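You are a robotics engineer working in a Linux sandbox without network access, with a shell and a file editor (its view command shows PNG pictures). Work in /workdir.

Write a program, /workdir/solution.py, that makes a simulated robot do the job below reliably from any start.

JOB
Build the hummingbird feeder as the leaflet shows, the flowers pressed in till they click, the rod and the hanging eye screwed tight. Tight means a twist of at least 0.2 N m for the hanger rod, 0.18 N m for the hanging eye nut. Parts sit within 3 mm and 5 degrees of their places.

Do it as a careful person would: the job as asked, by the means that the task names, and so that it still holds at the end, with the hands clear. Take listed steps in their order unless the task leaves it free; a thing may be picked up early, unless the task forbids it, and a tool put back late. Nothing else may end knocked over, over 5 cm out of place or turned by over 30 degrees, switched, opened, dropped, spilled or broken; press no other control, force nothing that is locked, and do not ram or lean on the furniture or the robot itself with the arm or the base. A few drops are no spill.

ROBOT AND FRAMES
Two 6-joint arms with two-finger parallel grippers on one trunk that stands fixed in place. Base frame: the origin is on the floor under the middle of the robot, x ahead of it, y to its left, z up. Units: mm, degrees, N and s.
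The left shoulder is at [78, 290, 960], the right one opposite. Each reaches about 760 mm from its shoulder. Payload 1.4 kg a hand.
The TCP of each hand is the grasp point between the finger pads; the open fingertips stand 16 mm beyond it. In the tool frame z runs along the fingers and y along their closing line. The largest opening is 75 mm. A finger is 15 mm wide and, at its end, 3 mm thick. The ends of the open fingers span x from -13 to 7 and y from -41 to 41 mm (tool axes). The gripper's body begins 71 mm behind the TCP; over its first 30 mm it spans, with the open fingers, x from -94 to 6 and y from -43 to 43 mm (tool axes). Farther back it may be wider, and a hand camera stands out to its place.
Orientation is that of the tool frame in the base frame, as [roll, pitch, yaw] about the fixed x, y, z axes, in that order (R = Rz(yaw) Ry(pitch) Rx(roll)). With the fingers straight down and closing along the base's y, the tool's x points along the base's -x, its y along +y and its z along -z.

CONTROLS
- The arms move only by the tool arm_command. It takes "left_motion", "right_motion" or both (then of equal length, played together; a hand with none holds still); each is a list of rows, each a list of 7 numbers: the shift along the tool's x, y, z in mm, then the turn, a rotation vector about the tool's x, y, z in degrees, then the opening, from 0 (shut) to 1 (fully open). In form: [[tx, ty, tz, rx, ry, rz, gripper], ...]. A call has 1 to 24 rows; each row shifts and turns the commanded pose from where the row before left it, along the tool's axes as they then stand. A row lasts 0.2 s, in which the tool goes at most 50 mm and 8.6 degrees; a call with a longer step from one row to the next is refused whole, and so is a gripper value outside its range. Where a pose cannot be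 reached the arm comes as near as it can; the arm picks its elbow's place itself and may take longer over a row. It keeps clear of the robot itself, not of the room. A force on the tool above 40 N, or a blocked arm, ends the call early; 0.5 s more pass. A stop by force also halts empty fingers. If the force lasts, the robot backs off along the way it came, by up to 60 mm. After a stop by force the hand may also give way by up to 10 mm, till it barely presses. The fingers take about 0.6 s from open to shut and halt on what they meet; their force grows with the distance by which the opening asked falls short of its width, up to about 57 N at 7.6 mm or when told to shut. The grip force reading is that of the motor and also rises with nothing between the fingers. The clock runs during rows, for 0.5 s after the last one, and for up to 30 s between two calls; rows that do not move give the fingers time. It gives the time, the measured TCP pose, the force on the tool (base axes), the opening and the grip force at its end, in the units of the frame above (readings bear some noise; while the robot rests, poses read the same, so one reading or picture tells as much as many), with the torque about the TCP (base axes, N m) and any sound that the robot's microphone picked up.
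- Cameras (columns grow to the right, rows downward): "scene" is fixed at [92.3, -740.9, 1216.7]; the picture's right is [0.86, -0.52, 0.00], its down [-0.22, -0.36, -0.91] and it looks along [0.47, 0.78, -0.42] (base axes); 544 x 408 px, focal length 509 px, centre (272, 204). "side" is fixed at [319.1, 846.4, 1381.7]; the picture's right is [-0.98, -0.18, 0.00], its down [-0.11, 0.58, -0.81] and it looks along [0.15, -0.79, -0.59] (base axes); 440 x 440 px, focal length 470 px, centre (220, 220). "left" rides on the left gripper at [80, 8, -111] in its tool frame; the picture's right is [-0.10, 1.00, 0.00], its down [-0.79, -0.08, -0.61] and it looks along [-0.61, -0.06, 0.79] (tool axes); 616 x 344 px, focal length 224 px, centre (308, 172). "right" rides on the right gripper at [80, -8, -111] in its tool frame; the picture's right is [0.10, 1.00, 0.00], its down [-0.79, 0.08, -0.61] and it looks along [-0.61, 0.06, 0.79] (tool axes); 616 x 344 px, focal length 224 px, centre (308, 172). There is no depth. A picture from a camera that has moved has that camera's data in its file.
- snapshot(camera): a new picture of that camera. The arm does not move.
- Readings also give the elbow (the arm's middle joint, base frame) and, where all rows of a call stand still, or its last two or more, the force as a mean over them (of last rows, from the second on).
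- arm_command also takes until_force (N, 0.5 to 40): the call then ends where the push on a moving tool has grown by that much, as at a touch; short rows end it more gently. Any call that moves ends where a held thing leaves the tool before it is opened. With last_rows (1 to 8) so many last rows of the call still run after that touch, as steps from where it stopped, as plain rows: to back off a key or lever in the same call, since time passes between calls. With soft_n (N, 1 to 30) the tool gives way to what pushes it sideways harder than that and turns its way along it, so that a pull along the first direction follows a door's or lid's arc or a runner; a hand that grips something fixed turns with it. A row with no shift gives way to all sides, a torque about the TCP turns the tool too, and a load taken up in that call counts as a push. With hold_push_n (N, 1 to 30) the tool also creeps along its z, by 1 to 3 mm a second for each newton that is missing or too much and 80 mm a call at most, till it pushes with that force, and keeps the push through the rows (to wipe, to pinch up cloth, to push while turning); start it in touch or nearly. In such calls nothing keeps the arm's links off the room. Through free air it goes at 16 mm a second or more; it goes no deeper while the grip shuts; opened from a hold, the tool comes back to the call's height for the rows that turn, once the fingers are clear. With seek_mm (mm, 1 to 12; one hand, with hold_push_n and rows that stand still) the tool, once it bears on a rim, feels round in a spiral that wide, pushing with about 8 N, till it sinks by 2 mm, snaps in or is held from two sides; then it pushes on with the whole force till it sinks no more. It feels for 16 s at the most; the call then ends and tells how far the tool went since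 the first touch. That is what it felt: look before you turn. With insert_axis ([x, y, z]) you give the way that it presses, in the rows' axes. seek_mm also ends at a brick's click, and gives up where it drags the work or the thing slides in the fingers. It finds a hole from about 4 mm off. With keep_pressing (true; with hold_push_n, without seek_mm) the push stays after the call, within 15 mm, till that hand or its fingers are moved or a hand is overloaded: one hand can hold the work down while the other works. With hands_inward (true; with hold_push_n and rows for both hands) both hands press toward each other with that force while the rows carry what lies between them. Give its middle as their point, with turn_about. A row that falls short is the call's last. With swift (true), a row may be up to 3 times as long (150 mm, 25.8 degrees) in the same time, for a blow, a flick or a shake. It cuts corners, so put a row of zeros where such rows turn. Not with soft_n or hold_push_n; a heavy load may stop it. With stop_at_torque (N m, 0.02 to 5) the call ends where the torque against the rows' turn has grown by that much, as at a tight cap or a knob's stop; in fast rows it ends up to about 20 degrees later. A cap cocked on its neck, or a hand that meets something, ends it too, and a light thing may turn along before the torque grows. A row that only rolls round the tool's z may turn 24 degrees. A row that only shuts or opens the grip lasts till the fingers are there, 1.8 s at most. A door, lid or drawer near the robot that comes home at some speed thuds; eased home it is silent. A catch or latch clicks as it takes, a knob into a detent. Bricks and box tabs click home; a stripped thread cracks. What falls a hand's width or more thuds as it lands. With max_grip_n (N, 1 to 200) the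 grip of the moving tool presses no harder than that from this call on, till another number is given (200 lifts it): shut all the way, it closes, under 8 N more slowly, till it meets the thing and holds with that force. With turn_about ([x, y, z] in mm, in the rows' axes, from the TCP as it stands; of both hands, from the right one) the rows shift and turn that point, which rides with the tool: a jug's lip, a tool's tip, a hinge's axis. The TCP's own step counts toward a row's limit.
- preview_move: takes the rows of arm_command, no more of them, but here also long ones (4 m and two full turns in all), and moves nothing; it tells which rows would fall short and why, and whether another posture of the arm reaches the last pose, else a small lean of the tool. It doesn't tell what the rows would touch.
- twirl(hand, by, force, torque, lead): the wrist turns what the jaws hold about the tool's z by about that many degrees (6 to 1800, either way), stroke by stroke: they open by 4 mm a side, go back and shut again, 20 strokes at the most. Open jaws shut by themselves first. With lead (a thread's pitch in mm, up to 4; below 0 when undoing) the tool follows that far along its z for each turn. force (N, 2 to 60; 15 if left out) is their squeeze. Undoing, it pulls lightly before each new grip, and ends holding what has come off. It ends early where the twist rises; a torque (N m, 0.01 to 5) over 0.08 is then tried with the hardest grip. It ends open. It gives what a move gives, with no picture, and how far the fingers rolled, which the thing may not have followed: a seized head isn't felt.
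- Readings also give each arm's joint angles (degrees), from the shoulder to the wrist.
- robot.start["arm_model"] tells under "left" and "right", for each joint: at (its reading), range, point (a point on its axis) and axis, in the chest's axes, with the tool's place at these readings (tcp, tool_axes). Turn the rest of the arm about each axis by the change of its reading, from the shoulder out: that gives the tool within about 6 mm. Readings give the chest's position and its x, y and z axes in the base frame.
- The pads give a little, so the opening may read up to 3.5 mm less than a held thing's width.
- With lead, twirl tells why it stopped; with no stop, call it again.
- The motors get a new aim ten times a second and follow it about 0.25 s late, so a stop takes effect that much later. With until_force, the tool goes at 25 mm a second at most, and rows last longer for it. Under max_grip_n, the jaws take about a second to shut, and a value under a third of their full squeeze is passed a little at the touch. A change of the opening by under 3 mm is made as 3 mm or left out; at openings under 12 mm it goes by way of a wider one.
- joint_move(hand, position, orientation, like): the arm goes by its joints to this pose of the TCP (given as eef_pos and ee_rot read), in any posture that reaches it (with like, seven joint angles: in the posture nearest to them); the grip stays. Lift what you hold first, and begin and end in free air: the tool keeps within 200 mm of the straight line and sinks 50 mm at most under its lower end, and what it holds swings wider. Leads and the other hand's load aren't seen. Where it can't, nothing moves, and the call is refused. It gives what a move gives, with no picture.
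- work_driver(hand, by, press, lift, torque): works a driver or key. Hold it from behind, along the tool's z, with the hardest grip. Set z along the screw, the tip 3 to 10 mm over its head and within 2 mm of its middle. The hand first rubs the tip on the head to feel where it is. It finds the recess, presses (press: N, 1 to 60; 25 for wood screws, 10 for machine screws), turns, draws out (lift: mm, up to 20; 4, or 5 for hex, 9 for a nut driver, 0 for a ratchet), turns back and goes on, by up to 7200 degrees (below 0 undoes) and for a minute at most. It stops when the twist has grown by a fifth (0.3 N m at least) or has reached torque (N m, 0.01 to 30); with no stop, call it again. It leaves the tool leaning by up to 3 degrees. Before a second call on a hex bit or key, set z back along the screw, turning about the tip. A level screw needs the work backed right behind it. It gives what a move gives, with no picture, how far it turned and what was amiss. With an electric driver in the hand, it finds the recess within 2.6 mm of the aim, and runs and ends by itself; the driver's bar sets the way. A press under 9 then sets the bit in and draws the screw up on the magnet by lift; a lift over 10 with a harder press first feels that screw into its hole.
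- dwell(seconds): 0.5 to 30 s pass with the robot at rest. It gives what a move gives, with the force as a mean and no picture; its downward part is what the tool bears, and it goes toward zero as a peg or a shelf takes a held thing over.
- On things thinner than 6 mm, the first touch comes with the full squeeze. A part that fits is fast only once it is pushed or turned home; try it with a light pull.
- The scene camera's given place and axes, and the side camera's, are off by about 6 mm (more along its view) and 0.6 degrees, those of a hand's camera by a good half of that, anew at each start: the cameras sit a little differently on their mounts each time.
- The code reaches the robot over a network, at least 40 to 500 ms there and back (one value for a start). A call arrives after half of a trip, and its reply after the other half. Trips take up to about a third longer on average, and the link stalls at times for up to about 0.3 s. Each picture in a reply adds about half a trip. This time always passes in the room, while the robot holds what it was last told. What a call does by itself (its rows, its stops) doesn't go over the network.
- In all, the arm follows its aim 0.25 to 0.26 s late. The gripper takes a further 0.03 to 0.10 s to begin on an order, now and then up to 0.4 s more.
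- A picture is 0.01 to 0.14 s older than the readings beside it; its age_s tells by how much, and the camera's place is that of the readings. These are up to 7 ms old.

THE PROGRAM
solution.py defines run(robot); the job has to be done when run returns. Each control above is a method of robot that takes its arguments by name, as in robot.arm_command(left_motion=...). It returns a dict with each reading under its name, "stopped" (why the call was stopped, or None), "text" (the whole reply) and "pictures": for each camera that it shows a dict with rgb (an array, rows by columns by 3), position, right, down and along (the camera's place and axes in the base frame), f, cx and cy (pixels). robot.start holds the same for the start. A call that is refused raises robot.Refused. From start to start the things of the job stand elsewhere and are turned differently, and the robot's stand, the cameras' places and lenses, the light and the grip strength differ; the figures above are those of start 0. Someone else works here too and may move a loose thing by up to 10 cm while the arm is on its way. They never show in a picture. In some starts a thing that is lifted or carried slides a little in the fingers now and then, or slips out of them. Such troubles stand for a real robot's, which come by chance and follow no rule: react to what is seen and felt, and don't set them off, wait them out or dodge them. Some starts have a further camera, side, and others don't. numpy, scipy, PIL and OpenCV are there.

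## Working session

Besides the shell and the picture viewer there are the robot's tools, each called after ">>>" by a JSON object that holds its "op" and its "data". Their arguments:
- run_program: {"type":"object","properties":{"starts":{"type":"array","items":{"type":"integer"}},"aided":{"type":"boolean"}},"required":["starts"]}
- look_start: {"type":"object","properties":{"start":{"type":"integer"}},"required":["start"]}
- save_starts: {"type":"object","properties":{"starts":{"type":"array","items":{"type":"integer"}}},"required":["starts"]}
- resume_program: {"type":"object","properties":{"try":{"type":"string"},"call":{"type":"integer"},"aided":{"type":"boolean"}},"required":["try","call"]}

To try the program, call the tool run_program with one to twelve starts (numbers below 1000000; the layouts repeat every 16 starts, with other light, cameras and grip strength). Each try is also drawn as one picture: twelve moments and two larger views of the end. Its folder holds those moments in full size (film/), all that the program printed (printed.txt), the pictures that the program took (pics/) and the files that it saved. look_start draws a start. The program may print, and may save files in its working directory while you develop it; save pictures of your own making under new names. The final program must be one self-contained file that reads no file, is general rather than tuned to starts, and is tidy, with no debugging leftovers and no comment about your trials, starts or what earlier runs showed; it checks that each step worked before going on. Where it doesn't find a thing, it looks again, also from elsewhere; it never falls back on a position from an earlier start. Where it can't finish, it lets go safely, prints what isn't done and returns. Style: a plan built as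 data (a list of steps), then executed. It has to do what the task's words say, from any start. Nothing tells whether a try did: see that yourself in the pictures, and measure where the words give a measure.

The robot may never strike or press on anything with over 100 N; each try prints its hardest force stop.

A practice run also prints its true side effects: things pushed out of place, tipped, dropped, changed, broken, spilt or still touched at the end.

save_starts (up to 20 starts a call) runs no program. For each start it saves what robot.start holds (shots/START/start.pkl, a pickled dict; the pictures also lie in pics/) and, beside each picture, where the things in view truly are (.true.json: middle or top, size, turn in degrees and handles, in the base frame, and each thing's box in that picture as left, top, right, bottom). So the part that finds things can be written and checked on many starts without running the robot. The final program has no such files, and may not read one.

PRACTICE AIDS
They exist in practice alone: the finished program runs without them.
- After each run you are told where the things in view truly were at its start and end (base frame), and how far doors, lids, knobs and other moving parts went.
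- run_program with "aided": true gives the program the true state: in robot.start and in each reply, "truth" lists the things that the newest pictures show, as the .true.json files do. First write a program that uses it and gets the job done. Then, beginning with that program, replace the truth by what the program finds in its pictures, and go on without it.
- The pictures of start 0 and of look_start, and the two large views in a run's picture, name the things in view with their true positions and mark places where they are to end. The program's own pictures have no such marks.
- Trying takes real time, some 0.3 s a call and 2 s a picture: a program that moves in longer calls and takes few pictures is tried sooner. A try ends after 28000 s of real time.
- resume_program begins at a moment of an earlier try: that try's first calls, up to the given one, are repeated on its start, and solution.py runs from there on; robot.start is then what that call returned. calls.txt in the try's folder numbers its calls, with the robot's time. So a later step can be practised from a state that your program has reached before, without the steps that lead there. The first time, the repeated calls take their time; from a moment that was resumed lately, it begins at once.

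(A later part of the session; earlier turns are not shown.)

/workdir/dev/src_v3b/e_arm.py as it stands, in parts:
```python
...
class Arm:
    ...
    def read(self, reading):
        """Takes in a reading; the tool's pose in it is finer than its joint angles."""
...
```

View /tmp/c.png

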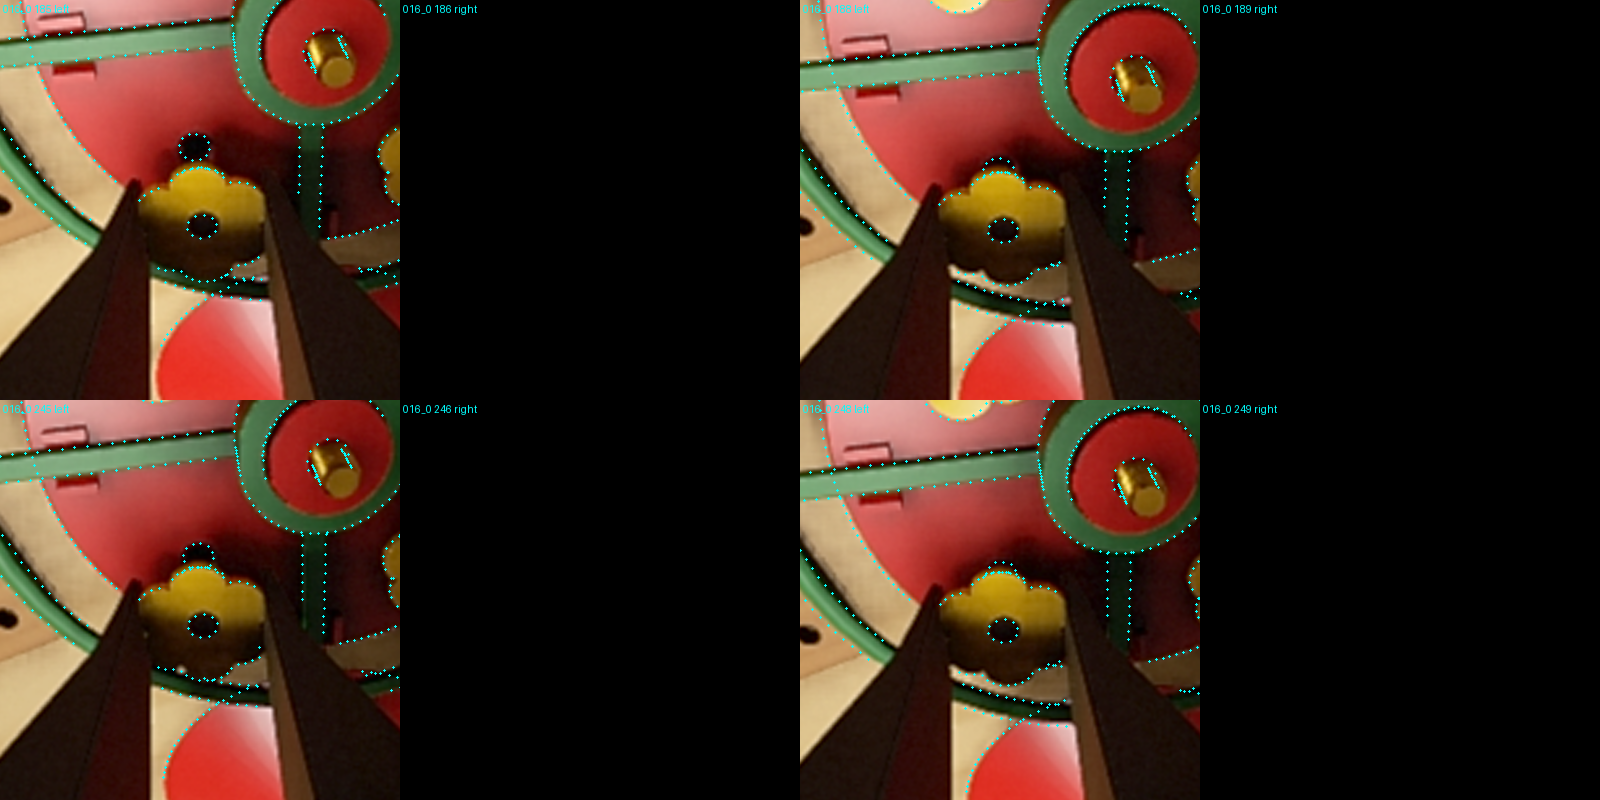

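```bash
cd /workdir/dev; cat > /tmp/f.py <<'E'
import re,sys
for s in sys.argv[1:]:
    L=open(f'/workdir/runs/{s}/log.txt').read().split('\n'); on=False; print('==',s)
    for l in L:
        if 'STEP bring' in l: on=True
        if 'press in flower 4' in l and 'STEP' in l: on=False
        if not on or '   .' in l or 'regain' in l or 'CHECK' in l or 'SOUND' in l or 'confirm' in l: continue
        l=re.sub(r'\s+',' ',l); l=re.sub(r'^\[(\d+) \d+\]',r'\1',l)
        if 'TRUE' in l:
            a,b=l.split('TRUE'); fl=[x for x in b.split('|') if 'flower' in x and ', 42]' not in x]; l=a+' '.join(x.strip()[7:] for x in fl)+' B'+b.split('|')[0][7:]
        print(l[:150].replace(', ',','))
E
python3 /tmp/f.py 016_start4 016_start7; grep -l seek_mm /workdir/dev/*.py /workdir/dev/*/*.py | head -20
```

```text
== 016_start4
72 STEP bring the feeder within easy reach True
74 fetch flower [368.7,287.2,744.7] ('left',np.float64(1.2),0)
83 took flower 29.0 [1.6,0.5,-0.9,-0.5,2.2,3.4]
90 aim 10.05 [-1.1,-0.6,0.4] tilt 0.24 ricoricoflfl
93 aim 8.78 [1.0,-0.1,-0.5] tilt 0.52 ricoricoflfl
96 aim 7.69 [0.2,-0.6,-0.2] tilt 4.0 ricoricoflfl
100 dipped -3.24 aside 0.8 tilt 1.16 [-37,25,46] yaw 15 tilt 1 B[478,170,778] yaw -90 tilt 0 
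101 press 22 1.15 0.62
104 press 30 1.82 1.1
107 press 37 snap 0.58 0.17
112 released True 1.46 0.3 1.9 -0.09 True  B[478,170,778] yaw -90 tilt 0 
112 STEP press in flower 1 True
115 fetch flower [353.7,106.7,735.3] ('left',np.float64(1.3),0)
125 took flower 28.9 [-0.3,-0.0,-0.8,0.3,2.3,-0.1]
131 aim 12.99 [-0.6,-3.0,0.1] tilt 4.27 ricoricoflfl
134 aim 11.63 [-0.5,-0.9,0.1] tilt 3.97 ricoricoflfl
137 aim 12.0 [-1.3,1.6,0.6] tilt 3.41 ricoricoflfl
140 aim 11.98 [-0.5,1.5,0.3] tilt 3.13 ricoricoflfl
143 aim 11.87 [-0.2,-0.4,0.1] tilt 3.06 ricoricoflfl
147 dipped -4.28 aside 0.94 tilt 1.33 [22,38,45] yaw 179 tilt 0 B[478,170,778] yaw -90 tilt 0 
148 press 22 1.57 1.87
151 press 30 snap 1.1 0.25
156 released True 2.76 0.15 2.21 0.38 True  B[478,170,778] yaw -90 tilt 0 
156 STEP press in flower 2 True
158 fetch flower [459.1,301.9,744.7] ('left',np.float64(1.8),0)
166 took flower 29.0 [-0.1,0.4,-0.7,-0.9,0.3,-0.0]
167 move left [449.3,146.9,832.9] 1.06 spare -0.34
173 aim 11.09 [-1.0,-0.6,0.3] tilt 3.53 ricoricoflfl
176 aim 9.07 [0.4,0.8,-0.0] tilt 1.55 ricoricoflfl
179 aim 9.24 [-0.7,-0.3,0.2] tilt 1.02 ricoricoflfl
183 dipped -5.53 aside 0.3 tilt 1.12 [-24,-36,44] yaw 134 tilt 2 B[478,170,778] yaw -90 tilt 0 
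184 press 22 snap -0.01 0.41
189 released True 0.94 0.94 2.32 0.84 True  B[478,171,778] yaw -90 tilt 0 
189 STEP press in flower 3 True
191 fetch flower [628.2,203.9,745.2] ('left',np.float64(7.2),30)
191 relay flower left 1.66 1.4 [401.1,467.4,743.6] True
201 took flower 28.6 [-3.4,0.1,0.5,0.0,-1.3,0.3]
209 fetch flower [400.8,465.6,744.8] ('left',np.float64(1.4),8)
217 took flower 29.0 [-0.4,-0.1,-0.1,0.5,0.2,0.6]
224 aim 9.9 [1.5,0.0,-0.6] tilt 3.63 ricoricoflfl
227 aim 7.17 [1.4,0.8,-0.4] tilt 1.21 ricoricoflfl
230 aim 6.54 [-0.2,0.7,0.2] tilt 1.33 ricoricoflfl
234 dipped -6.58 aside 2.15 tilt 3.62 [37,-23,43] yaw -20 tilt 2 B[477,171,778] yaw -90 tilt 0 
235 press 22 1.16 2.05
238 press 30 snap -0.1 1.2
243 released True 0.12 0.59 2.34 -3.35 True  B[477,171,778] yaw -90 tilt 0 
== 016_start7
107 STEP bring the feeder within easy reach True
109 fetch flower [375.9,123.4,746.3] ('left',np.float64(1.2),0)
117 took flower 29.0 [1.2,-0.9,1.0,1.7,1.6,-0.3]
123 aim 9.36 [-1.4,-0.9,0.7] tilt 0.64 ricofl
126 aim 9.62 [-1.2,-0.6,0.6] tilt 0.78 ricofl
129 aim 10.05 [0.7,0.4,-0.4] tilt 0.45 ricofl
133 dipped -4.33 aside 1.3 tilt 2.48 [37,-22,44] yaw 93 tilt 2 B[408,362,778] yaw -58 tilt 0 
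134 press 22 2.18 0.64
137 press 30 snap 0.6 0.44
142 released True 1.42 1.03 1.51 0.3 True  B[408,362,778] yaw -59 tilt 0 
142 STEP press in flower 1 True
144 fetch flower [444.1,159.1,749.0] ('left',np.float64(6.6),28)
144 relay flower left 2.33 1.24 [443.2,149.0,746.0] True
154 took flower 28.3 [1.3,1.2,-0.5,-5.0,-3.0,-1.3]
162 fetch flower [438.1,149.8,746.0] ('left',np.float64(1.2),0)
170 took flower 29.0 [-0.5,0.0,0.2,-0.3,-1.4,-0.7]
176 aim 8.83 [1.7,-2.5,-0.5] tilt 0.58 ricofl
179 aim 8.61 [-0.4,-2.5,0.5] tilt 0.59 ricofl
182 aim 9.2 [-0.4,1.0,0.1] tilt 0.94 ricofl
185 aim 8.97 [-0.4,0.3,0.1] tilt 1.01 ricofl
189 dipped -3.33 aside 0.67 tilt 3.11 [22,38,46] yaw 58 tilt 3 B[407,361,778] yaw -59 tilt 0 
190 press 22 snap 0.38 1.1
195 released True 1.88 0.5 0.96 0.57 True  B[407,362,778] yaw -59 tilt 0 
195 STEP press in flower 2 True
197 fetch flower [476.8,-42.3,747.2] ('left',np.float64(2.4),23)
208 took flower 29.0 [-1.3,0.0,-1.5,-0.1,-0.9,-0.3]
214 aim 8.89 [0.8,-0.1,-0.4] tilt 0.42 ricofl
218 dipped -3.9 aside 0.69 tilt 1.83 [-38,23,45] yaw 117 tilt 3 B[407,362,778] yaw -59 tilt 0 
219 press 22 1.9 1.75
222 press 30 snap 0.58 0.99
227 released True 1.13 0.61 0.63 -0.21 True  B[407,362,778] yaw -59 tilt 0 
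227 STEP press in flower 3 True
229 fetch flower [586.0,62.8,744.1] ('left',np.float64(8.9),30)
229 relay flower left 4.82 1.32 [442.1,39.1,746.4] True
239 took flower 28.7 [-1.7,-3.1,-0.8,6.9,-1.9,-4.0]
247 fetch flower [440.7,43.1,746.7] ('left',np.float64(1.3),0)
257 took flower 29.0 [-0.6,-0.0,1.2,0.1,-1.3,-0.2]
263 aim 10.69 [0.0,-0.4,0.0] tilt 0.33 ricofl
267 dipped -3.7 aside 0.72 tilt 2.63 [-23,-37,45] yaw -106 tilt 3 B[407,362,778] yaw -59 tilt 0 
268 press 22 2.29 0.33
271 press 30 snap 0.9 0.09
276 released True 2.26 0.66 0.83 -0.67 True  B[407,362,778] yaw -58 tilt 0 
/workdir/dev/src_v2/g_hand.py
```

```bash
cd /workdir/dev; cat src/d_world.py; sed -n 1,200p src/c_pictures.py
```

```text
# ---------------------------------------------------------------- what is where

Fit = namedtuple('Fit', 'state rows misses quality count')


class Body:
    """A camera or a part: an uncertain pose in the frame of its parent (None: the room)."""

    def __init__(self, world, parent, base, doubt, kind=None):
        self.world, self.parent, self.base, self.kind = world, parent, base, kind
        self.at = world.unknowns(doubt)
        self.known = self.sure = self.fitted = self.level = False

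    @property
    def shape(self):
        return SHAPES[self.kind]

    @property
    def local(self):
        return moved(self.base, self.world.state[self.at])

    @property
    def pose(self):
        return self.parent.pose @ self.local if self.parent else self.local

    @property
    def place(self):
        return self.pose[:3, 3]

    @property
    def carried(self):
        return isinstance(self.parent, Arm) or self.parent is not None and self.parent.carried

    @property
    def cloud(self):
        """Points on the part and on what is mounted on it, in its own frame."""
        return np.concatenate([self.shape.cloud] + [put(part.local, part.cloud) for part in self.world.things() if part.parent is self])

    def jacobian(self):
        above = self.parent.pose if self.parent else np.eye(4)
        J = lever(self.place - above[:3, 3]) @ self.parent.jacobian() if self.parent else np.zeros((6, len(self.world.state)))
        J[:, self.at] += np.kron(np.eye(2), above[:3, :3])
        return J

    def put_at(self, local, doubt=None):
        self.base, self.world.state[self.at] = local, 0
        if doubt is not None:
            self.world.spread[self.at] = self.world.spread[:, self.at] = 0
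            self.loosen(doubt)

    def loosen(self, doubt):
        self.world.spread[self.at, self.at] += np.square(doubt)

    def hand_to(self, parent):
        """From now on it moves with another parent."""
        pose, J = self.pose, self.jacobian()
        self.parent = parent
        self.put_at(inv(parent.pose) @ pose if parent else pose)
        now = self.jacobian()
        own, now[:, self.at] = now[:, self.at].copy(), 0
        F = np.eye(len(self.world.state))
        F[self.at] = own.T @ (J - now)
        self.world.spread = F @ self.world.spread @ F.T


class World:
    """A Kalman filter over the errors of the arms, the mounts of the cameras and the poses of the parts."""

    def __init__(self):
        self.state, self.spread, self.arms, self.parts = np.zeros(0), np.zeros((0, 0)), [], {}
        self.table, self.leads = self.unknowns([12.0], [735.0]), []

    def unknowns(self, doubt, guess=0.0):
        at = len(self.state) + np.arange(len(doubt))
        self.state, self.spread = np.r_[self.state, guess + np.zeros(len(at))], np.pad(self.spread, (0, len(at)))
        self.spread[at, at] = np.square(doubt)
        return at

    @property
    def board(self):
        return self.state[self.table[0]] + BOARD

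    def things(self):
        return [part for part in self.parts.values() if part.known]

    def gain(self, rows, spread):
        return np.linalg.solve(rows @ spread @ rows.T + np.eye(len(rows)), rows @ spread).T

    def learn(self, rows, misses):
        """Takes in that rows times the change of the state should be misses, give or take 1."""
        K = self.gain(rows, self.spread)
        self.state = self.state + K @ misses
        self.spread = self.spread - K @ rows @ self.spread
        self.spread = (self.spread + self.spread.T) / 2

    def surprise(self, rows, misses):
        return misses @ np.linalg.solve(rows @ self.spread @ rows.T + np.eye(len(rows)), misses)

    def seen_from(self, camera, body):
        """The body's pose in the camera's axes, and how that changes with the state."""
        eye, pose = camera.pose, body.pose
        G = body.jacobian() - lever(pose[:3, 3] - eye[:3, 3]) @ camera.jacobian()
        return inv(eye) @ pose, np.kron(np.eye(2), eye[:3, :3].T) @ G

    def past_parts(self, eye, points, skip):
        """Which of the points no part but skip hides from the eye."""
        clear, sight = np.ones(len(points), bool), unit(points - eye)
        for part in self.things():
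            pose = part.pose
            if part is not skip and norm(np.cross(put(pose, part.shape.middle) - eye, sight)).min() < part.shape.size:
                back = inv(pose)
                clear &= ~hidden(part.shape.solid, put(back, eye), put(back, points))
        return clear

    def in_sight(self, eye, points, skip):
        """Which of the points no gripper and no other part hides from the eye."""
        clear = self.past_parts(eye, points, skip)
        for arm in self.arms if not isinstance(skip, Arm) else ():
            for pose, block in arm.blocks():
                back = inv(pose)
                clear &= ~block.hides(put(back, eye), put(back, points), 1.2)
        return clear

    def outline(self, picture, body, step):
        """The body's contours that the picture should show, a point every step pixels."""
        eye, pose = picture.camera.pose, body.pose
        local = put(inv(pose), eye[:3, 3])
        contours = finger_contours(body.width) if isinstance(body, Arm) else body.shape.contours
        P, T, O, looks = whole_outline(contours, local, step / picture.f)
        keep = picture.within(put(inv(eye) @ pose, P))
        if keep.any():
            keep &= self.in_sight(eye[:3, 3], put(pose, P + 0.5 * O), body)
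            if not isinstance(body, Arm):
                keep &= ~hidden(body.shape.solid, local, P + 0.8 * O + 1.5 * unit(local - P))
        return Outline(P[keep], T[keep], O[keep], looks[keep]), keep.mean()

    def search(self, picture, body, spread):
        """Moves the state to where the outline lies best on edges, over the range that the spread allows."""
        C, G = self.seen_from(picture.camera, body)
        outline, _ = self.outline(picture, body, 4)
        if len(outline.points) < 6:
            return 0
        middle = outline.points.mean(0)
        p = put(C, middle)
        J = picture.f / p[2] * np.c_[np.eye(2), -p[:2] / p[2]]
        carry = (lever(p - C[:3, 3]) @ G)[:3]
        S = J @ carry @ spread @ carry.T @ J.T
        reach = np.clip(2.5 * np.sqrt(np.diag(S)), 1, 70)
        stride = max(1.0, np.sqrt(reach.prod()) / 14)
        grid = np.stack(np.meshgrid(*(np.arange(-(r // stride), r // stride + 1) * stride for r in reach)), -1).reshape(-1, 2)
        K = spread @ carry.T @ J.T @ np.linalg.inv(S + 1e-6 * np.eye(2))
        thinned = Outline(*(x[::len(outline.points) // 70 + 1] for x in outline))
        score = picture.scores(C, thinned, grid @ (carry @ K).T, max(1.4, 0.7 * stride))
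        self.state = self.state + K @ grid[(score * (1 - 0.1 * norm(grid / reach) ** 2)).argmax()]
        return reach.max()

    def refine(self, picture, body, start, spread, reaches):
        """Draws the outline onto the edges near it; start and spread tell what was believed before."""
        for i, reach in enumerate(reaches):
            if i == 0 or reach != reaches[i - 1]:
                outline, _ = self.outline(picture, body, 3.5 if reach > 2 else 2.5)
            if len(outline.points) < 8:
                return None
            C, G = self.seen_from(picture.camera, body)
            P, pixel, normal = picture.normals(C, outline)
            offset, match = picture.edges(pixel, normal, outline.looks, reach)
            pull = picture.f / P[:, 2:] * np.c_[normal, -(normal * P[:, :2]).sum(1) / P[:, 2]]
            J = np.c_[pull, np.radians(np.cross(P - C[:3, 3], pull)), np.ones(len(P))]
            middle, scale = P.mean(0), max(0.003, 0.25 / norm(pixel - pixel.mean(0)).mean())
            floor = np.diag([0.1, 0.1, 0.1, 0.4, 0.4, 0.4]) ** 2 + np.pad(np.outer(middle, middle) * scale ** 2, (0, 3))
            floor = lever(C[:3, 3] - middle) @ floor @ lever(C[:3, 3] - middle).T
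            sure, left = min(1, 30 / (match.sum() + 1e-6)) / (0.15 * reach) ** 2, offset
            for _ in range(3):
                weight = match * sure / (1 + (left / (0.3 * reach)) ** 2)
                H, g = J.T @ (weight[:, None] * J), J.T @ (weight * offset)
                H[6, 6] += 1 / 0.25 ** 2
                values, vectors = np.linalg.eigh(H[:6, :6] - np.outer(H[:6, 6], H[6, :6]) / H[6, 6])
                values = np.sqrt(np.maximum(values, 1e-9))
                A = (vectors * values).T
                soften = np.linalg.inv(np.linalg.cholesky(np.eye(6) + A @ floor @ A.T))
                rows = soften @ A @ G
                misses = soften @ (vectors.T @ (g[:6] - H[:6, 6] * g[6] / H[6, 6]) / values) + rows @ (self.state - start)
                state = start + self.gain(rows, spread) @ misses
                left = offset - J[:, :6] @ G @ (state - self.state)
            self.state = state
        good = match * (np.abs(left) < 1.0)
        return Fit(state, rows, misses, good.mean(), good.sum())

    def turn_to_fit(self, picture, part):
        """The turn about its axis at which a part's outline fits best."""
        C = inv(picture.camera.pose) @ part.pose
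        turns = np.arange(-0.5, 0.5, 3 / part.shape.symmetry / (1 if part.shape.radius > 50 else 0.3)) * part.shape.symmetry
        outlines = (whole_outline(part.shape.contours, inv(C @ spin(turn))[:3, 3], 3 / picture.f) for turn in turns)
        return turns[np.argmax([picture.scores(C @ spin(turn), outline, np.zeros((1, 3)), 1.3)[0]
                                for turn, outline in zip(turns, outlines)])]

    def best_of(self, body, trials, least, enough):
        """Keeps what the best of the trials makes of the body, if its quality is over least. Returns that quality, or 0."""
        best = start = least, body.base, self.state, self.spread
        for trial in trials:
            body.base, self.state, self.spread = start[1], start[2].copy(), start[3].copy()
            best = max(best, (trial(), body.base, self.state, self.spread), key=lambda outcome: outcome[0])
            if best[0] > enough:
                break
        body.base, self.state, self.spread = best[1:]
        return 0.0 if best is start else best[0]

    def track(self, picture, body, slack=2.0, least=0.35):
        """Measures a body near where it is believed to be, allowing that it has moved by slack. Returns the quality, or 0."""
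        if self.outline(picture, body, 8)[1] < 0.2:
            return 0.0
        start, spread = self.state.copy(), self.spread.copy()
        give = np.zeros(len(start))
        if not isinstance(body, Arm):
            loose = body.parent if body.fitted else body
            give[loose.at] = np.square(slack * np.array([1, 1, 0.15, 0.1, 0.1, 1] if loose.parent is None else [1] * 6))
        vague = self.search(picture, body, spread + np.diag(give)) > 20
        fit = self.refine(picture, body, start, spread + np.diag(give), (9, 9, 4, 4, 2, 2)[0 if vague else 2:])
        self.state = start
        if fit is None or fit.quality < least or fit.count < 6:
            return 0.0
        if self.surprise(fit.rows, fit.misses) > 16:
            self.spread = spread + np.diag(give)
            if self.surprise(fit.rows, fit.misses) > 40:
                self.spread = spread
                return 0.0
        self.learn(fit.rows, fit.misses)
        return fit.quality


# ---------------------------------------------------------------- pictures

def colour_match(colour, rgb):
    """How much each pixel looks like the named colour, from 0 to 1."""
    r, g, b = rgb[..., 0], rgb[..., 1], rgb[..., 2]
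    total, hue = r + g + b + 30, (g - b) / (np.maximum(r - b, 0) + 6)
    if colour == 'red':
        return ramp(hue, 0.36, 0.2) * ramp(r - g, 18, 36)
    if colour == 'green':
        return ramp((g - r) / total, 0, 0.06)
    if colour == 'yellow':
        return ramp((g - b) / (r + 10), 0.42, 0.55) * ramp(hue, 0.62, 0.74) * ramp((g - r) / total, 0.05, 0.02)
    return ramp(b / (np.maximum(r, g) + 5), 0.62, 0.76) * ramp(total, 150, 260)


def brassy(rgb, ground):
    """Brass has the hue of wood, but less blue than whatever lies around it."""
    r, g, b = rgb[..., 0], rgb[..., 1], rgb[..., 2]
    hue, bluer = (g - b) / (np.maximum(r - b, 0) + 6), (ground[..., 2] + 5) / (ground[..., 0] + 15) - (b + 5) / (r + 15)
    return ramp(bluer, 0.04, 0.16) * ramp(hue, 0.2, 0.33) * ramp(r - g, -8, 4)


def yellower(rgb, ground):
    """In shadow a flower turns brown, but it stays yellower than the wood around it."""
    def tint(colour):
        return (colour[..., 1] - colour[..., 2]) / (colour[..., 0] + 20)
    return ramp(tint(rgb) - tint(ground), 0.1, 0.22) * ramp(tint(rgb), 0.36, 0.46) * ramp(rgb[..., 0] - rgb[..., 1], -12, 0)


def leaning(colour, rgb):
    """How far each pixel leans to the named colour, whatever the light; a step of 1 is a clear one."""
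    r, g, b = rgb[..., 0], rgb[..., 1], rgb[..., 2]
    total = r + g + b + 20
    if colour == 'red':
        return (r - 2 * g + b) / total / 0.25
    if colour == 'green':
        return (g - r) / total / 0.1
    if colour == 'yellow':
        return (np.minimum(r, g) - b) / total / 0.08
    return (b - r) / total / 0.12


LEAST_LEANING = {'red': 0.4, 'green': -1.0, 'yellow': 1.2, 'white': -1.8}


def edge_match(look, inside, outside):
    """How much the colours on the two sides look like such an edge, from 0 to 1."""
    if look in ('dark', 'lit'):
        brighter = np.log((outside.sum(-1) + 40) / (inside.sum(-1) + 40))
        return ramp(brighter, 0.1, 0.6) if look == 'dark' else ramp(-brighter, 0.03, 0.25)
    contrast = ramp(norm(inside - outside) / np.sqrt(np.minimum(inside.sum(-1) + outside.sum(-1) + 60, 500) / 500), 8, 45)
    if look == 'any':
        return 0.7 * contrast
    if look == 'brass':
        return contrast * (0.35 + 0.65 * brassy(inside, outside)) * (1 - 0.8 * brassy(outside, inside))
    lean = leaning(look, inside)
    step = np.maximum(ramp(lean - leaning(look, outside), 0.25, 1), 0.35 * contrast * ramp(lean - leaning(look, outside), -0.4, 0))
    return np.maximum(colour_match(look, inside) - colour_match(look, outside), step * ramp(lean - LEAST_LEANING[look], 0, 0.6))


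Outline = namedtuple('Outline', 'points tangents outward looks')


def whole_outline(contours, eye, spacing):
    """Points on the contours as the eye sees them, spacing (radians) apart."""
    found = [(*contour(eye, spacing * norm(eye)), look) for look, contour in contours]
    return Outline(*(np.concatenate([piece[i] for piece in found]) for i in range(3)),
                   np.concatenate([np.full(len(piece[0]), piece[3]) for piece in found]))


class Picture:
    """One picture of a hand's camera. Points are given in the camera's axes."""

    def __init__(self, camera, data):
        self.camera, self.rgb, self.f = camera, data['rgb'].astype(np.float32), data['f']
        self.centre, self.size = np.array([data['cx'], data['cy']]) - 0.5, np.array(self.rgb.shape[1::-1])

    @cached_property
    def smooth(self):
        return cv2.GaussianBlur(self.rgb, (0, 0), 0.7)

    @cached_property
    def ground(self):
        return cv2.medianBlur(self.smooth.astype(np.uint8), 61).astype(np.float32)

    def pixel(self, points):
        return self.centre + self.f * points[..., :2] / np.maximum(points[..., 2:], 1)

    def ray(self, pixel):
        return unit(np.append((pixel - self.centre) / self.f, 1))

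    def within(self, points, border=4):
        pixel = self.pixel(points)
        return (points[..., 2] > 20) & ((pixel > border) & (pixel < self.size - 1 - border)).all(-1)

    def sample(self, pixel, exact=False):
        image, how = (self.rgb, cv2.INTER_CUBIC) if exact else (self.smooth, cv2.INTER_LINEAR)
        return np.maximum(cv2.remap(image, pixel.astype(np.float32), None, how, borderMode=cv2.BORDER_REPLICATE), 0)

    def normals(self, C, outline):
        points = put(C, outline.points)
        pixel = self.pixel(points)
        along, out = (self.pixel(points + 0.1 * way @ C[:3, :3].T) - pixel for way in (outline.tangents, outline.outward))
        normal = unit(along[:, ::-1] * (-1, 1))
        return points, pixel, normal * np.sign((out * normal).sum(1))[:, None]

    def scores(self, C, outline, shifts, spread):
        """How well the outline, at pose C and moved by each of the shifts, lies on edges."""
        points, _, normal = self.normals(C, outline)
        points = points + shifts[:, None]
        pixel, seen = self.pixel(points), self.within(points)
        inside, outside = self.sample(pixel - spread * normal), self.sample(pixel + spread * normal)
        total = sum((edge_match(look, inside[:, k], outside[:, k]) * seen[:, k]).sum(1)
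                    for look in set(outline.looks) for k in [outline.looks == look])
        return total / np.maximum(seen.sum(1), 0.6 * len(normal))

    def edges(self, pixel, normal, looks, reach):
        """Along each normal, the offset of the best edge within reach (pixels) and how good it is."""
        offsets = np.arange(-reach - 2, reach + 2.1, 0.5)
        strip, beside = pixel[:, None] + offsets[:, None] * normal[:, None], 0.7 * normal[:, None, ::-1] * (-1, 1)
        rgb = (self.sample(strip + beside, True) + self.sample(strip - beside, True)) / 2
        slope = norm(rgb[:, 2:] - rgb[:, :-2])
        before, at, after = slope[:, 2:-4], slope[:, 3:-3], slope[:, 4:-2]
        match = np.zeros(at.shape)
        for look in set(looks):
            k = looks == look
            match[k] = edge_match(look, rgb[k, 1:-7], rgb[k, 7:-1])
        match *= (at >= before) & (at > after)
        best = np.arange(len(at)), (match * at / (at + 20) * np.exp(-0.5 * (offsets[4:-4] / reach) ** 2)).argmax(1)
        a, b, c = before[best], at[best], after[best]
        return offsets[4:-4][best[1]] + np.clip(0.25 * (a - c) / np.minimum(a - 2 * b + c, -1e-6), -0.5, 0.5), match[best]

    def blobs(self, colour):
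        """Middle pixel and area of each patch of a colour, the largest first."""
        if colour == 'brass':
            match = brassy(self.smooth, self.ground) * ramp(norm(self.smooth - self.ground), 25, 45) * (self.ground[..., 0] > 50)
        else:
            match = colour_match(colour, self.smooth)
        on_wood = self.ground[..., 0] > 1.3 * self.ground[..., 2] + 15
        if colour == 'yellow':
            match = np.maximum(match, yellower(self.smooth, self.ground) * on_wood)
        if colour == 'green':
            match = np.maximum(match, ramp(leaning(colour, self.smooth), -0.3, 0.5) * ramp(self.smooth[..., 1] - self.smooth[..., 2], 1, 6) * on_wood)
        mask = cv2.morphologyEx((match > 0.5).astype(np.uint8), cv2.MORPH_CLOSE, np.ones((3, 3)))
        _, _, stats, middles = cv2.connectedComponentsWithStats(mask)
        return [(middles[i], stats[i, 4]) for i in np.argsort(-stats[:, 4]) if i and stats[i, 4] > 12]

    def detail(self, pixel, radius):
        """How much the brightness changes around a pixel in the direction in which it changes least."""
        patch = cv2.getRectSubPix(self.smooth.sum(-1), (2 * int(radius) + 3,) * 2, tuple(pixel))
        slopes = np.reshape(np.gradient(np.log(patch + 40)), (2, -1))
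        return np.sqrt(np.linalg.eigvalsh(slopes @ slopes.T / slopes.shape[1])[0]) * np.sqrt(radius / 8)
```

```bash
cd /workdir/dev; python3 /tmp/f.py 016_start11 016_start3 | sed 's/np.float64//; s/ yaw [-0-9]*//g; s/ tilt \([0-9]*\) / t\1 /g'; grep -n -B8 -A8 seek_mm src_v2/g_hand.py
```

```text
== 016_start11
81 STEP bring the feeder within easy reach True
83 fetch flower [385.9,216.4,749.0] ('left',(1.4),0)
92 took flower 28.8 [-0.7,-0.3,1.3,1.4,-1.0,-0.2]
99 aim 7.7 [0.2,1.1,0.1] tilt 2.48 ricoricoflfl
102 aim 8.48 [0.3,0.5,-0.1] tilt 3.22 ricoricoflfl
106 dipped -2.75 aside 1.21 tilt 2.75 [-38,21,47] t4 B[488,180,778] t0 
110 dipped -5.24 aside 0.64 tilt 4.1 [-37,21,44] t4 B[488,180,778] t0 
111 press 22 snap -0.23 1.56
116 released True 1.03 0.97 1.66 -0.43 True  B[488,180,778] t0 
116 STEP press in flower 1 True
118 fetch flower [357.7,-66.7,737.0] ('left',(3.0),18)
129 took flower 28.1 [8.4,-0.2,0.0,0.1,1.7,-0.5]
135 aim 10.72 [-0.1,1.6,0.4] tilt 1.89 ricorifl
138 aim 11.23 [2.6,4.3,0.1] tilt 2.37 ricoricofl
141 aim 11.81 [-1.8,-3.3,-0.1] tilt 2.5 ricorifl
144 aim 11.24 [0.4,-1.2,-0.4] tilt 2.97 ricorifl
147 aim 11.01 [2.5,2.2,-0.3] tilt 3.42 ricoricofl
150 aim 11.81 [-0.9,1.6,0.7] tilt 4.17 ricoricofl
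154 dipped 2.0 aside 4.92 tilt 3.16 [-16,-38,50] t7 B[489,180,778] t0 
158 dipped 2.19 aside 4.11 tilt 3.3 [-16,-38,50] t7 B[489,180,778] t0 
162 dipped 2.03 aside 4.45 tilt 2.23 [-19,-36,50] t6 B[490,181,778] t0 
166 aim 8.02 [-3.6,-2.2,0.7] tilt 2.46 ricorifl
169 aim 7.05 [0.0,0.5,0.1] tilt 2.46 ricorifl
173 dipped -5.03 aside 1.83 tilt 1.86 [-27,-36,43] t2 B[490,181,778] t0 
174 press 22 2.73 1.91
177 press 30 2.72 1.86
180 press 37 3.1 1.87
183 STOPPED stopped in row 6 (left hand): the arm was blocked (hand on something outside); the commanded pose is now the measured one
183 press 45 1.58 2.92
189 aim -1.46 [-0.8,0.5,0.4] tilt 1.33 ricorifl
192 aim 0.13 [1.0,-0.7,-0.5] tilt 1.03 ricorifl
195 aim 3.17 [0.7,-0.4,-0.3] tilt 0.84 ricorifl
199 dipped -4.4 aside 1.33 tilt 2.07 [-29,-34,43] t3 B[486,177,778] t0 
200 press 22 3.58 1.98
203 press 30 3.91 1.77
206 STOPPED stopped in row 7 (left hand): the arm was blocked (hand on something outside); the commanded pose is now the measured one
206 press 37 3.01 1.66
209 STOPPED stopped in row 6 (left hand): the arm was blocked (hand on something outside); the commanded pose is now the measured one
209 press 45 2.2 2.41
215 aim 1.39 [-2.7,-0.4,0.9] tilt 1.34 ricorifl
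218 aim 1.57 [-2.2,-0.3,0.7] tilt 1.08 ricoricofl
221 aim 2.25 [-1.7,0.2,0.7] tilt 1.17 ricoricofl
224 aim 2.18 [-1.8,0.6,0.8] tilt 1.34 ricoricofl
227 aim 2.27 [-1.6,0.3,0.7] tilt 1.51 ricoricofl
230 aim 2.83 [-0.7,-0.1,0.3] tilt 2.65 ricoricofl
234 dipped -3.96 aside 1.36 tilt 3.84 [-38,-23,44] t5 B[475,170,778] t0 
235 press 22 3.82 1.64
238 press 30 4.02 1.69
241 press 37 4.14 1.48
244 STOPPED stopped in row 6 (left hand): the force on the tool passed its limit at 43 N (the readings are from after the stop); the commanded pose is
244 press 45 2.75 2.1
250 aim 1.63 [-1.1,2.3,1.1] tilt 1.12 ricoricofl
253 aim 2.57 [-1.0,1.8,0.9] tilt 0.81 ricoricofl
256 aim 3.63 [2.5,-0.6,-1.1] tilt 1.4 ricoricofl
259 aim 3.56 [1.4,0.5,-0.4] tilt 0.95 ricoricofl
262 aim 3.84 [-0.2,0.9,0.3] tilt 0.42 ricoricofl
265 aim 3.48 [0.5,-1.0,-0.5] tilt 0.5 ricoricofl
269 dipped -3.98 aside 1.61 tilt 1.0 [-41,-20,43] t2 B[471,169,778] t0 
270 press 22 3.99 1.57
273 press 30 3.99 2.23
276 press 37 3.93 2.16
279 STOPPED stopped in row 6 (left hand): the force on the tool passed its limit at 42 N (the readings are from after the stop); the commanded pose is
279 press 45 2.94 2.69
285 aim 1.57 [-1.4,-1.7,0.0] tilt 0.8 ricoricofl
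288 aim 2.61 [-0.2,-1.6,-0.4] tilt 0.98 ricoricofl
291 aim 2.96 [0.4,-0.8,-0.4] tilt 0.81 ricoricofl
294 aim 2.96 [-0.2,-0.2,-0.0] tilt 0.99 ricoricofl
298 dipped -4.02 aside 1.97 tilt 1.74 [-38,-23,43] t4 B[467,166,778] t0 
299 press 22 3.81 2.21
302 press 30 3.89 2.62
305 press 37 4.18 3.12
308 STOPPED stopped in row 6 (left hand): the arm was blocked (hand on something outside); the commanded pose is now the measured one
308 press 45 3.02 3.39
311 TROUBLE Could not press in flower 2: the flower does not go in.
326 fetch flower [350.2,-59.9,737.0] ('left',(1.3),0)
337 took flower 29.2 [-0.5,0.6,-2.0,-0.7,-0.5,0.6]
343 aim 4.29 [2.5,1.7,-0.8] tilt 2.37 ricoricoflfl
346 aim 4.22 [0.2,0.8,0.0] tilt 2.59 ricoricoflfl
350 dipped -5.81 aside 1.04 tilt 3.87 [-40,-20,44] t4 B[461,166,778] t0 
351 press 22 snap -0.16 1.21
356 released True 0.17 0.85 1.09 -0.54 True  B[461,166,778] t0 
356 STEP press in flower 2 True
358 fetch flower [624.6,258.1,744.1] ('left',(2.4),23)
368 took flower 29.2 [-3.5,-0.1,-2.4,0.6,-1.8,-0.1]
375 aim 4.72 [3.0,0.4,-1.1] tilt 1.54 ricoricoflfl
378 aim 3.5 [0.1,-0.0,-0.1] tilt 0.75 ricoricoflfl
382 dipped -6.87 aside 0.29 tilt 1.5 [38,20,43] t3 B[461,165,778] t0 
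383 press 22 0.68 0.14
386 press 30 snap -0.3 1.19
391 released True 0.74 1.1 1.94 0.32 True  B[460,165,778] t0 
391 STEP press in flower 3 True
393 fetch flower [615.7,158.8,743.4] ('left',(4.6),23)
403 took flower 28.8 [-3.6,0.2,-0.4,-0.5,-2.0,0.3]
410 aim 3.47 [0.5,-1.9,-0.5] tilt 3.16 ricoricoflfl
413 aim 4.34 [-3.1,0.2,1.2] tilt 2.57 ricoricoflfl
416 aim 4.44 [0.3,2.0,0.2] tilt 1.77 ricoricoflfl
419 aim 4.36 [1.9,2.1,-0.4] tilt 2.86 ricoricoflfl
422 aim 3.73 [1.4,1.1,-0.4] tilt 2.01 ricoricoflfl
425 aim 4.53 [-1.9,-0.4,0.6] tilt 0.75 ricoricoflfl
429 dipped -5.8 aside 2.06 tilt 2.5 [20,-39,44] t3 B[460,165,778] t0 
430 press 22 0.4 2.48
433 press 30 snap -1.72 2.95
438 released True -1.61 0.87 1.41 0.95 True  B[460,165,778] t0 
== 016_start3
105 STEP bring the feeder within easy reach True
107 fetch flower [356.6,175.2,740.2] ('left',(2.8),25)
115 took flower 28.5 [3.1,0.0,-2.9,2.7,-1.5,-3.6]
121 aim 12.05 [-3.6,2.4,1.0] tilt 0.99 ricofl
124 aim 11.37 [4.2,1.4,-2.2] tilt 3.59 ricofl
127 aim 11.12 [2.6,0.5,-1.3] tilt 3.04 ricofl
130 aim 10.61 [0.9,-0.4,-0.3] tilt 2.67 ricofl
133 aim 10.72 [0.8,-0.5,-0.2] tilt 2.5 ricofl
136 aim 10.89 [-0.8,-0.7,0.5] tilt 2.06 ricofl
140 dipped 3.36 aside 3.88 tilt 3.46 [2,45,50] t2 B[443,324,778] t0 
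144 dipped 3.6 aside 5.15 tilt 3.67 [5,47,50] t2 B[443,324,778] t0 
148 aim 9.28 [-5.5,-0.6,2.6] tilt 0.12 ricofl
151 aim 11.1 [-5.8,-0.9,2.7] tilt 0.49 ricofl
154 aim 11.37 [-5.0,-0.4,2.2] tilt 0.71 ricofl
157 aim 11.09 [2.0,0.4,-1.0] tilt 1.54 ricofl
160 aim 11.2 [2.0,0.5,-1.0] tilt 1.43 ricofl
163 aim 11.01 [1.0,-0.1,-0.4] tilt 1.19 ricofl
167 dipped -0.3 aside 1.86 tilt 3.04 [-1,43,45] t1 B[443,324,778] t0 
171 dipped -3.94 aside 1.84 tilt 3.46 [-2,45,43] t2 B[442,325,778] t0 
172 press 22 4.47 2.15
175 press 30 snap 2.39 2.03
180 released True 2.89 0.38 0.27 -0.36 True  B[445,327,778] t0 
180 STEP press in flower 1 True
182 fetch flower [375.1,-57.9,746.3] ('left',(1.3),0)
191 missed 0.0
192 TROUBLE Could not press in flower 2: the fingers missed the flower.
200 fetch flower [375.0,-58.1,746.3] ('left',(1.3),0)
211 took flower 28.3 [4.8,-3.4,-0.8,9.8,-0.3,-0.9]
217 aim 12.68 [-3.7,-1.1,2.0] tilt 1.05 ricofl
220 aim 12.9 [2.0,0.5,-1.1] tilt 1.43 ricofl
223 aim 12.69 [2.5,0.7,-1.3] tilt 1.77 ricofl
226 aim 12.12 [1.0,0.4,-0.5] tilt 2.02 ricofl
229 aim 11.75 [0.4,0.1,-0.2] tilt 2.18 ricofl
233 dipped -4.23 aside 2.96 tilt 3.35 [-1,44,41] t0 [-44,0,44] t5 B[445,327,778] t0 
234 press 22 3.26 3.09
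237 press 30 snap 2.26 2.54
242 released True 1.71 1.12 0.9 -0.59 True  B[447,327,778] t0 
242 STEP press in flower 2 True
244 fetch flower [460.1,204.9,746.0] ('left',(1.3),0)
254 took flower 28.3 [5.7,-1.9,3.2,5.8,2.7,1.0]
260 aim 11.58 [-6.0,-0.2,2.6] tilt 2.01 ricofl
263 aim 10.71 [-2.0,0.5,0.9] tilt 0.91 ricofl
266 aim 9.69 [0.8,0.8,-0.4] tilt 0.98 ricofl
269 aim 9.26 [1.2,0.6,-0.5] tilt 1.32 ricofl
272 aim 7.81 [0.6,0.3,-0.3] tilt 1.55 ricofl
276 dipped 2.29 aside 2.91 tilt 1.79 [49,0,50] t4 B[447,327,778] t0 
280 dipped 2.68 aside 6.83 tilt 1.73 [52,0,50] t4 B[447,327,778] t0 
284 aim 8.63 [-5.5,2.1,2.4] tilt 0.56 ricofl
287 aim 8.82 [-6.3,1.5,2.7] tilt 0.69 ricofl
290 aim 9.6 [-6.8,1.1,2.9] tilt 0.81 ricofl
293 aim 8.92 [-5.4,0.4,2.3] tilt 0.5 ricofl
296 aim 10.14 [1.9,-0.6,-0.8] tilt 1.34 ricofl
299 aim 9.91 [1.8,0.0,-0.8] tilt 1.13 ricofl
303 dipped 1.93 aside 5.51 tilt 1.31 [51,1,50] t3 B[447,327,778] t0 
307 aim 8.42 [-6.4,-0.2,2.8] tilt 0.5 ricofl
310 aim 8.51 [-6.4,1.6,2.7] tilt 0.61 ricofl
313 aim 10.93 [-8.3,1.2,3.5] tilt 1.22 ricofl
316 aim 11.13 [-8.2,1.1,3.4] tilt 1.28 ricofl
319 aim 10.12 [-6.6,0.5,2.8] tilt 0.87 ricofl
322 aim 8.94 [-7.0,-0.2,3.0] tilt 0.94 ricofl
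326 dipped 2.17 aside 15.04 tilt 0.27 [61,1,50] t2 B[447,328,778] t0 
330 aim 7.88 [-6.3,-1.0,2.7] tilt 0.57 ricofl
333 aim 7.64 [-6.1,-1.0,2.6] tilt 0.58 ricofl
336 aim 8.61 [-6.5,1.5,2.8] tilt 0.76 ricofl
339 aim 10.57 [-4.1,1.0,1.7] tilt 0.72 ricofl
342 aim 11.45 [3.2,0.0,-1.4] tilt 1.08 ricofl
345 aim 11.51 [2.4,-0.0,-1.1] tilt 0.9 ricofl
349 dipped -3.74 aside 2.09 tilt 2.77 [43,1,44] t4 B[447,328,778] t0 
350 press 22 3.49 1.83
353 press 30 snap 2.18 2.04
358 released True 1.56 1.11 0.8 -1.38 True  B[454,329,778] t0 
358 STEP press in flower 3 True
360 fetch flower [670.0,7.6,746.3] ('left',(66.1),53)
360 relay flower right 5.92 1.4 [438.3,41.4,745.6] True
369 took flower 28.6 [2.6,0.0,-0.0,0.7,0.2,0.1]
378 fetch flower [437.1,39.0,747.1] ('left',(1.4),0)
388 took flower 28.9 [6.8,-0.0,2.1,-0.2,3.7,0.3]
394 aim 12.48 [2.5,-0.5,-1.2] tilt 2.58 ricofl
397 aim 12.22 [-0.8,0.2,0.4] tilt 2.4 ricofl
400 aim 12.19 [-0.8,-0.1,0.4] tilt 2.78 ricofl
403 aim 12.37 [-0.8,-0.1,0.4] tilt 2.81 ricofl
406 aim 12.54 [0.3,0.1,-0.2] tilt 3.03 ricofl
410 dipped 3.21 aside 1.7 tilt 4.43 [5,-47,50] t1 B[454,329,778] t0 
414 dipped 3.33 aside 1.75 tilt 4.46 [5,-47,50] t1 B[454,329,778] t0 
418 dipped 3.3 aside 2.15 tilt 4.67 [5,-47,50] t1 B[454,329,778] t0 
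422 aim 8.19 [-2.6,-1.0,1.2] tilt 0.31 ricofl
425 aim 8.87 [2.5,-0.0,-1.2] tilt 0.73 ricofl
428 aim 8.93 [-0.3,-0.3,0.1] tilt 0.32 ricofl
432 dipped 3.11 aside 3.68 tilt 0.47 [6,-47,50] t4 B[454,329,778] t0 
436 dipped 3.46 aside 3.52 tilt 0.38 [6,-47,50] t4 B[454,329,778] t0 
440 dipped 3.51 aside 3.48 tilt 0.24 [6,-47,50] t4 B[454,329,778] t0 
444 aim 8.17 [0.5,-1.8,-0.3] tilt 0.4 ricofl
447 aim 8.98 [-0.6,-0.8,0.3] tilt 0.28 ricofl
450 aim 9.26 [-2.2,0.6,1.1] tilt 0.73 ricofl
453 aim 9.49 [-1.7,0.5,0.8] tilt 0.49 ricofl
456 aim 9.83 [-1.3,0.3,0.7] tilt 0.52 ricofl
459 aim 10.51 [1.1,-0.4,-0.6] tilt 0.89 ricofl
463 dipped 3.65 aside 3.69 tilt 1.68 [7,-47,50] t4 B[454,329,778] t0 
467 dipped 3.72 aside 3.22 tilt 1.67 [7,-47,50] t4 B[454,329,778] t0 
471 dipped 3.68 aside 3.65 tilt 1.93 [7,-47,50] t3 B[454,329,778] t0 
475 aim 8.54 [-2.1,-1.1,0.9] tilt 0.35 ricofl
478 aim 8.47 [1.1,-0.1,-0.6] tilt 0.54 ricofl
481 aim 8.51 [-0.7,-0.1,0.3] tilt 0.32 ricofl
485 dipped 3.72 aside 2.38 tilt 0.49 [5,-47,50] t5 B[454,329,778] t0 
489 dipped 4.23 aside 2.26 tilt 0.4 [5,-47,50] t5 B[454,329,778] t0 
493 dipped 4.01 aside 1.93 tilt 0.43 [5,-47,50] t5 B[454,329,778] t0 
497 aim 8.61 [0.0,1.2,0.0] tilt 0.23 ricofl
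500 aim 8.92 [-0.7,0.1,0.3] tilt 0.34 ricofl
504 dipped 4.23 aside 4.61 tilt 0.85 [8,-45,50] t4 B[454,329,778] t0 
508 dipped 4.56 aside 4.54 tilt 0.79 [8,-45,50] t4 B[454,329,778] t0 
512 dipped 4.33 aside 4.28 tilt 0.96 [8,-45,50] t4 B[454,329,778] t0 
516 aim 7.13 [-2.8,-1.7,1.3] tilt 0.09 ricofl
519 aim 7.31 [1.2,-0.8,-0.6] tilt 0.97 ricofl
522 aim 7.58 [-0.9,0.5,0.5] tilt 0.2 ricofl
525 aim 7.81 [-0.1,0.6,0.1] tilt 0.26 ricofl
529 dipped 4.08 aside 4.34 tilt 0.72 [7,-49,50] t5 B[454,329,778] t0 
533 dipped 4.3 aside 4.04 tilt 0.65 [7,-49,50] t5 B[454,329,778] t0 
537 dipped 4.04 aside 4.04 tilt 0.7 [7,-49,50] t4 B[454,329,778] t0 
538 TROUBLE Could not press in flower 4: the flower does not go in.
561 fetch flower [463.9,28.7,748.8] None
561 relay flower left 1.02 4.91 [430.0,73.4,748.8] False
569 missed 14.2
570 TROUBLE Could not press in flower 4: the fingers missed the flower.
579 fetch flower [468.3,15.6,747.0] ('left',(4.7),25)
589 took flower 28.1 [-1.5,0.1,2.9,-0.1,0.2,0.2]
595 aim 12.78 [1.8,-2.7,-1.2] tilt 0.98 ricofl
598 aim 13.26 [0.2,-0.8,-0.2] tilt 1.35 ricofl
602 dipped 3.64 aside 3.09 tilt 1.42 [5,-44,50] t1 B[454,329,778] t0 
606 dipped 3.88 aside 3.12 tilt 1.43 [5,-44,50] t1 B[454,329,778] t0 
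610 dipped -3.01 aside 1.77 tilt 2.57 [1,-44,43] t2 B[454,330,778] t0 
611 press 22 snap 3.69 1.8
616 released True 3.91 0.23 0.31 0.13 False  B[454,330,778] t0 
619 released True 0.58 0.82 1.14 0.2 True  B[454,330,778] t0 
216-        return (force @ self.sway(point) / np.radians(1000) + torque @ self.kinematics()[1][3:]) / STIFFNESS
217-
218-    def press(self, q, point, force, rows=4):
219-        """Pushes a point of the tool, which touches something at the joint angles q, straight down."""
220-        return self.send([q + self.trail[:, 1] + self.lead_for(point, -force * UP)] * rows)
221-
222-    def seek(self, width, force):
223-        """Lets the robot feel round for a hole below what the hand holds."""
224:        self.send([self.command], hold_push_n=force, seek_mm=width, insert_axis=(-self.pose[2, :3]).tolist())
225-
226-    def picture(self):
227-        return Picture(self.camera, self.robot.snapshot(camera=self.side)['pictures'][self.side])
```

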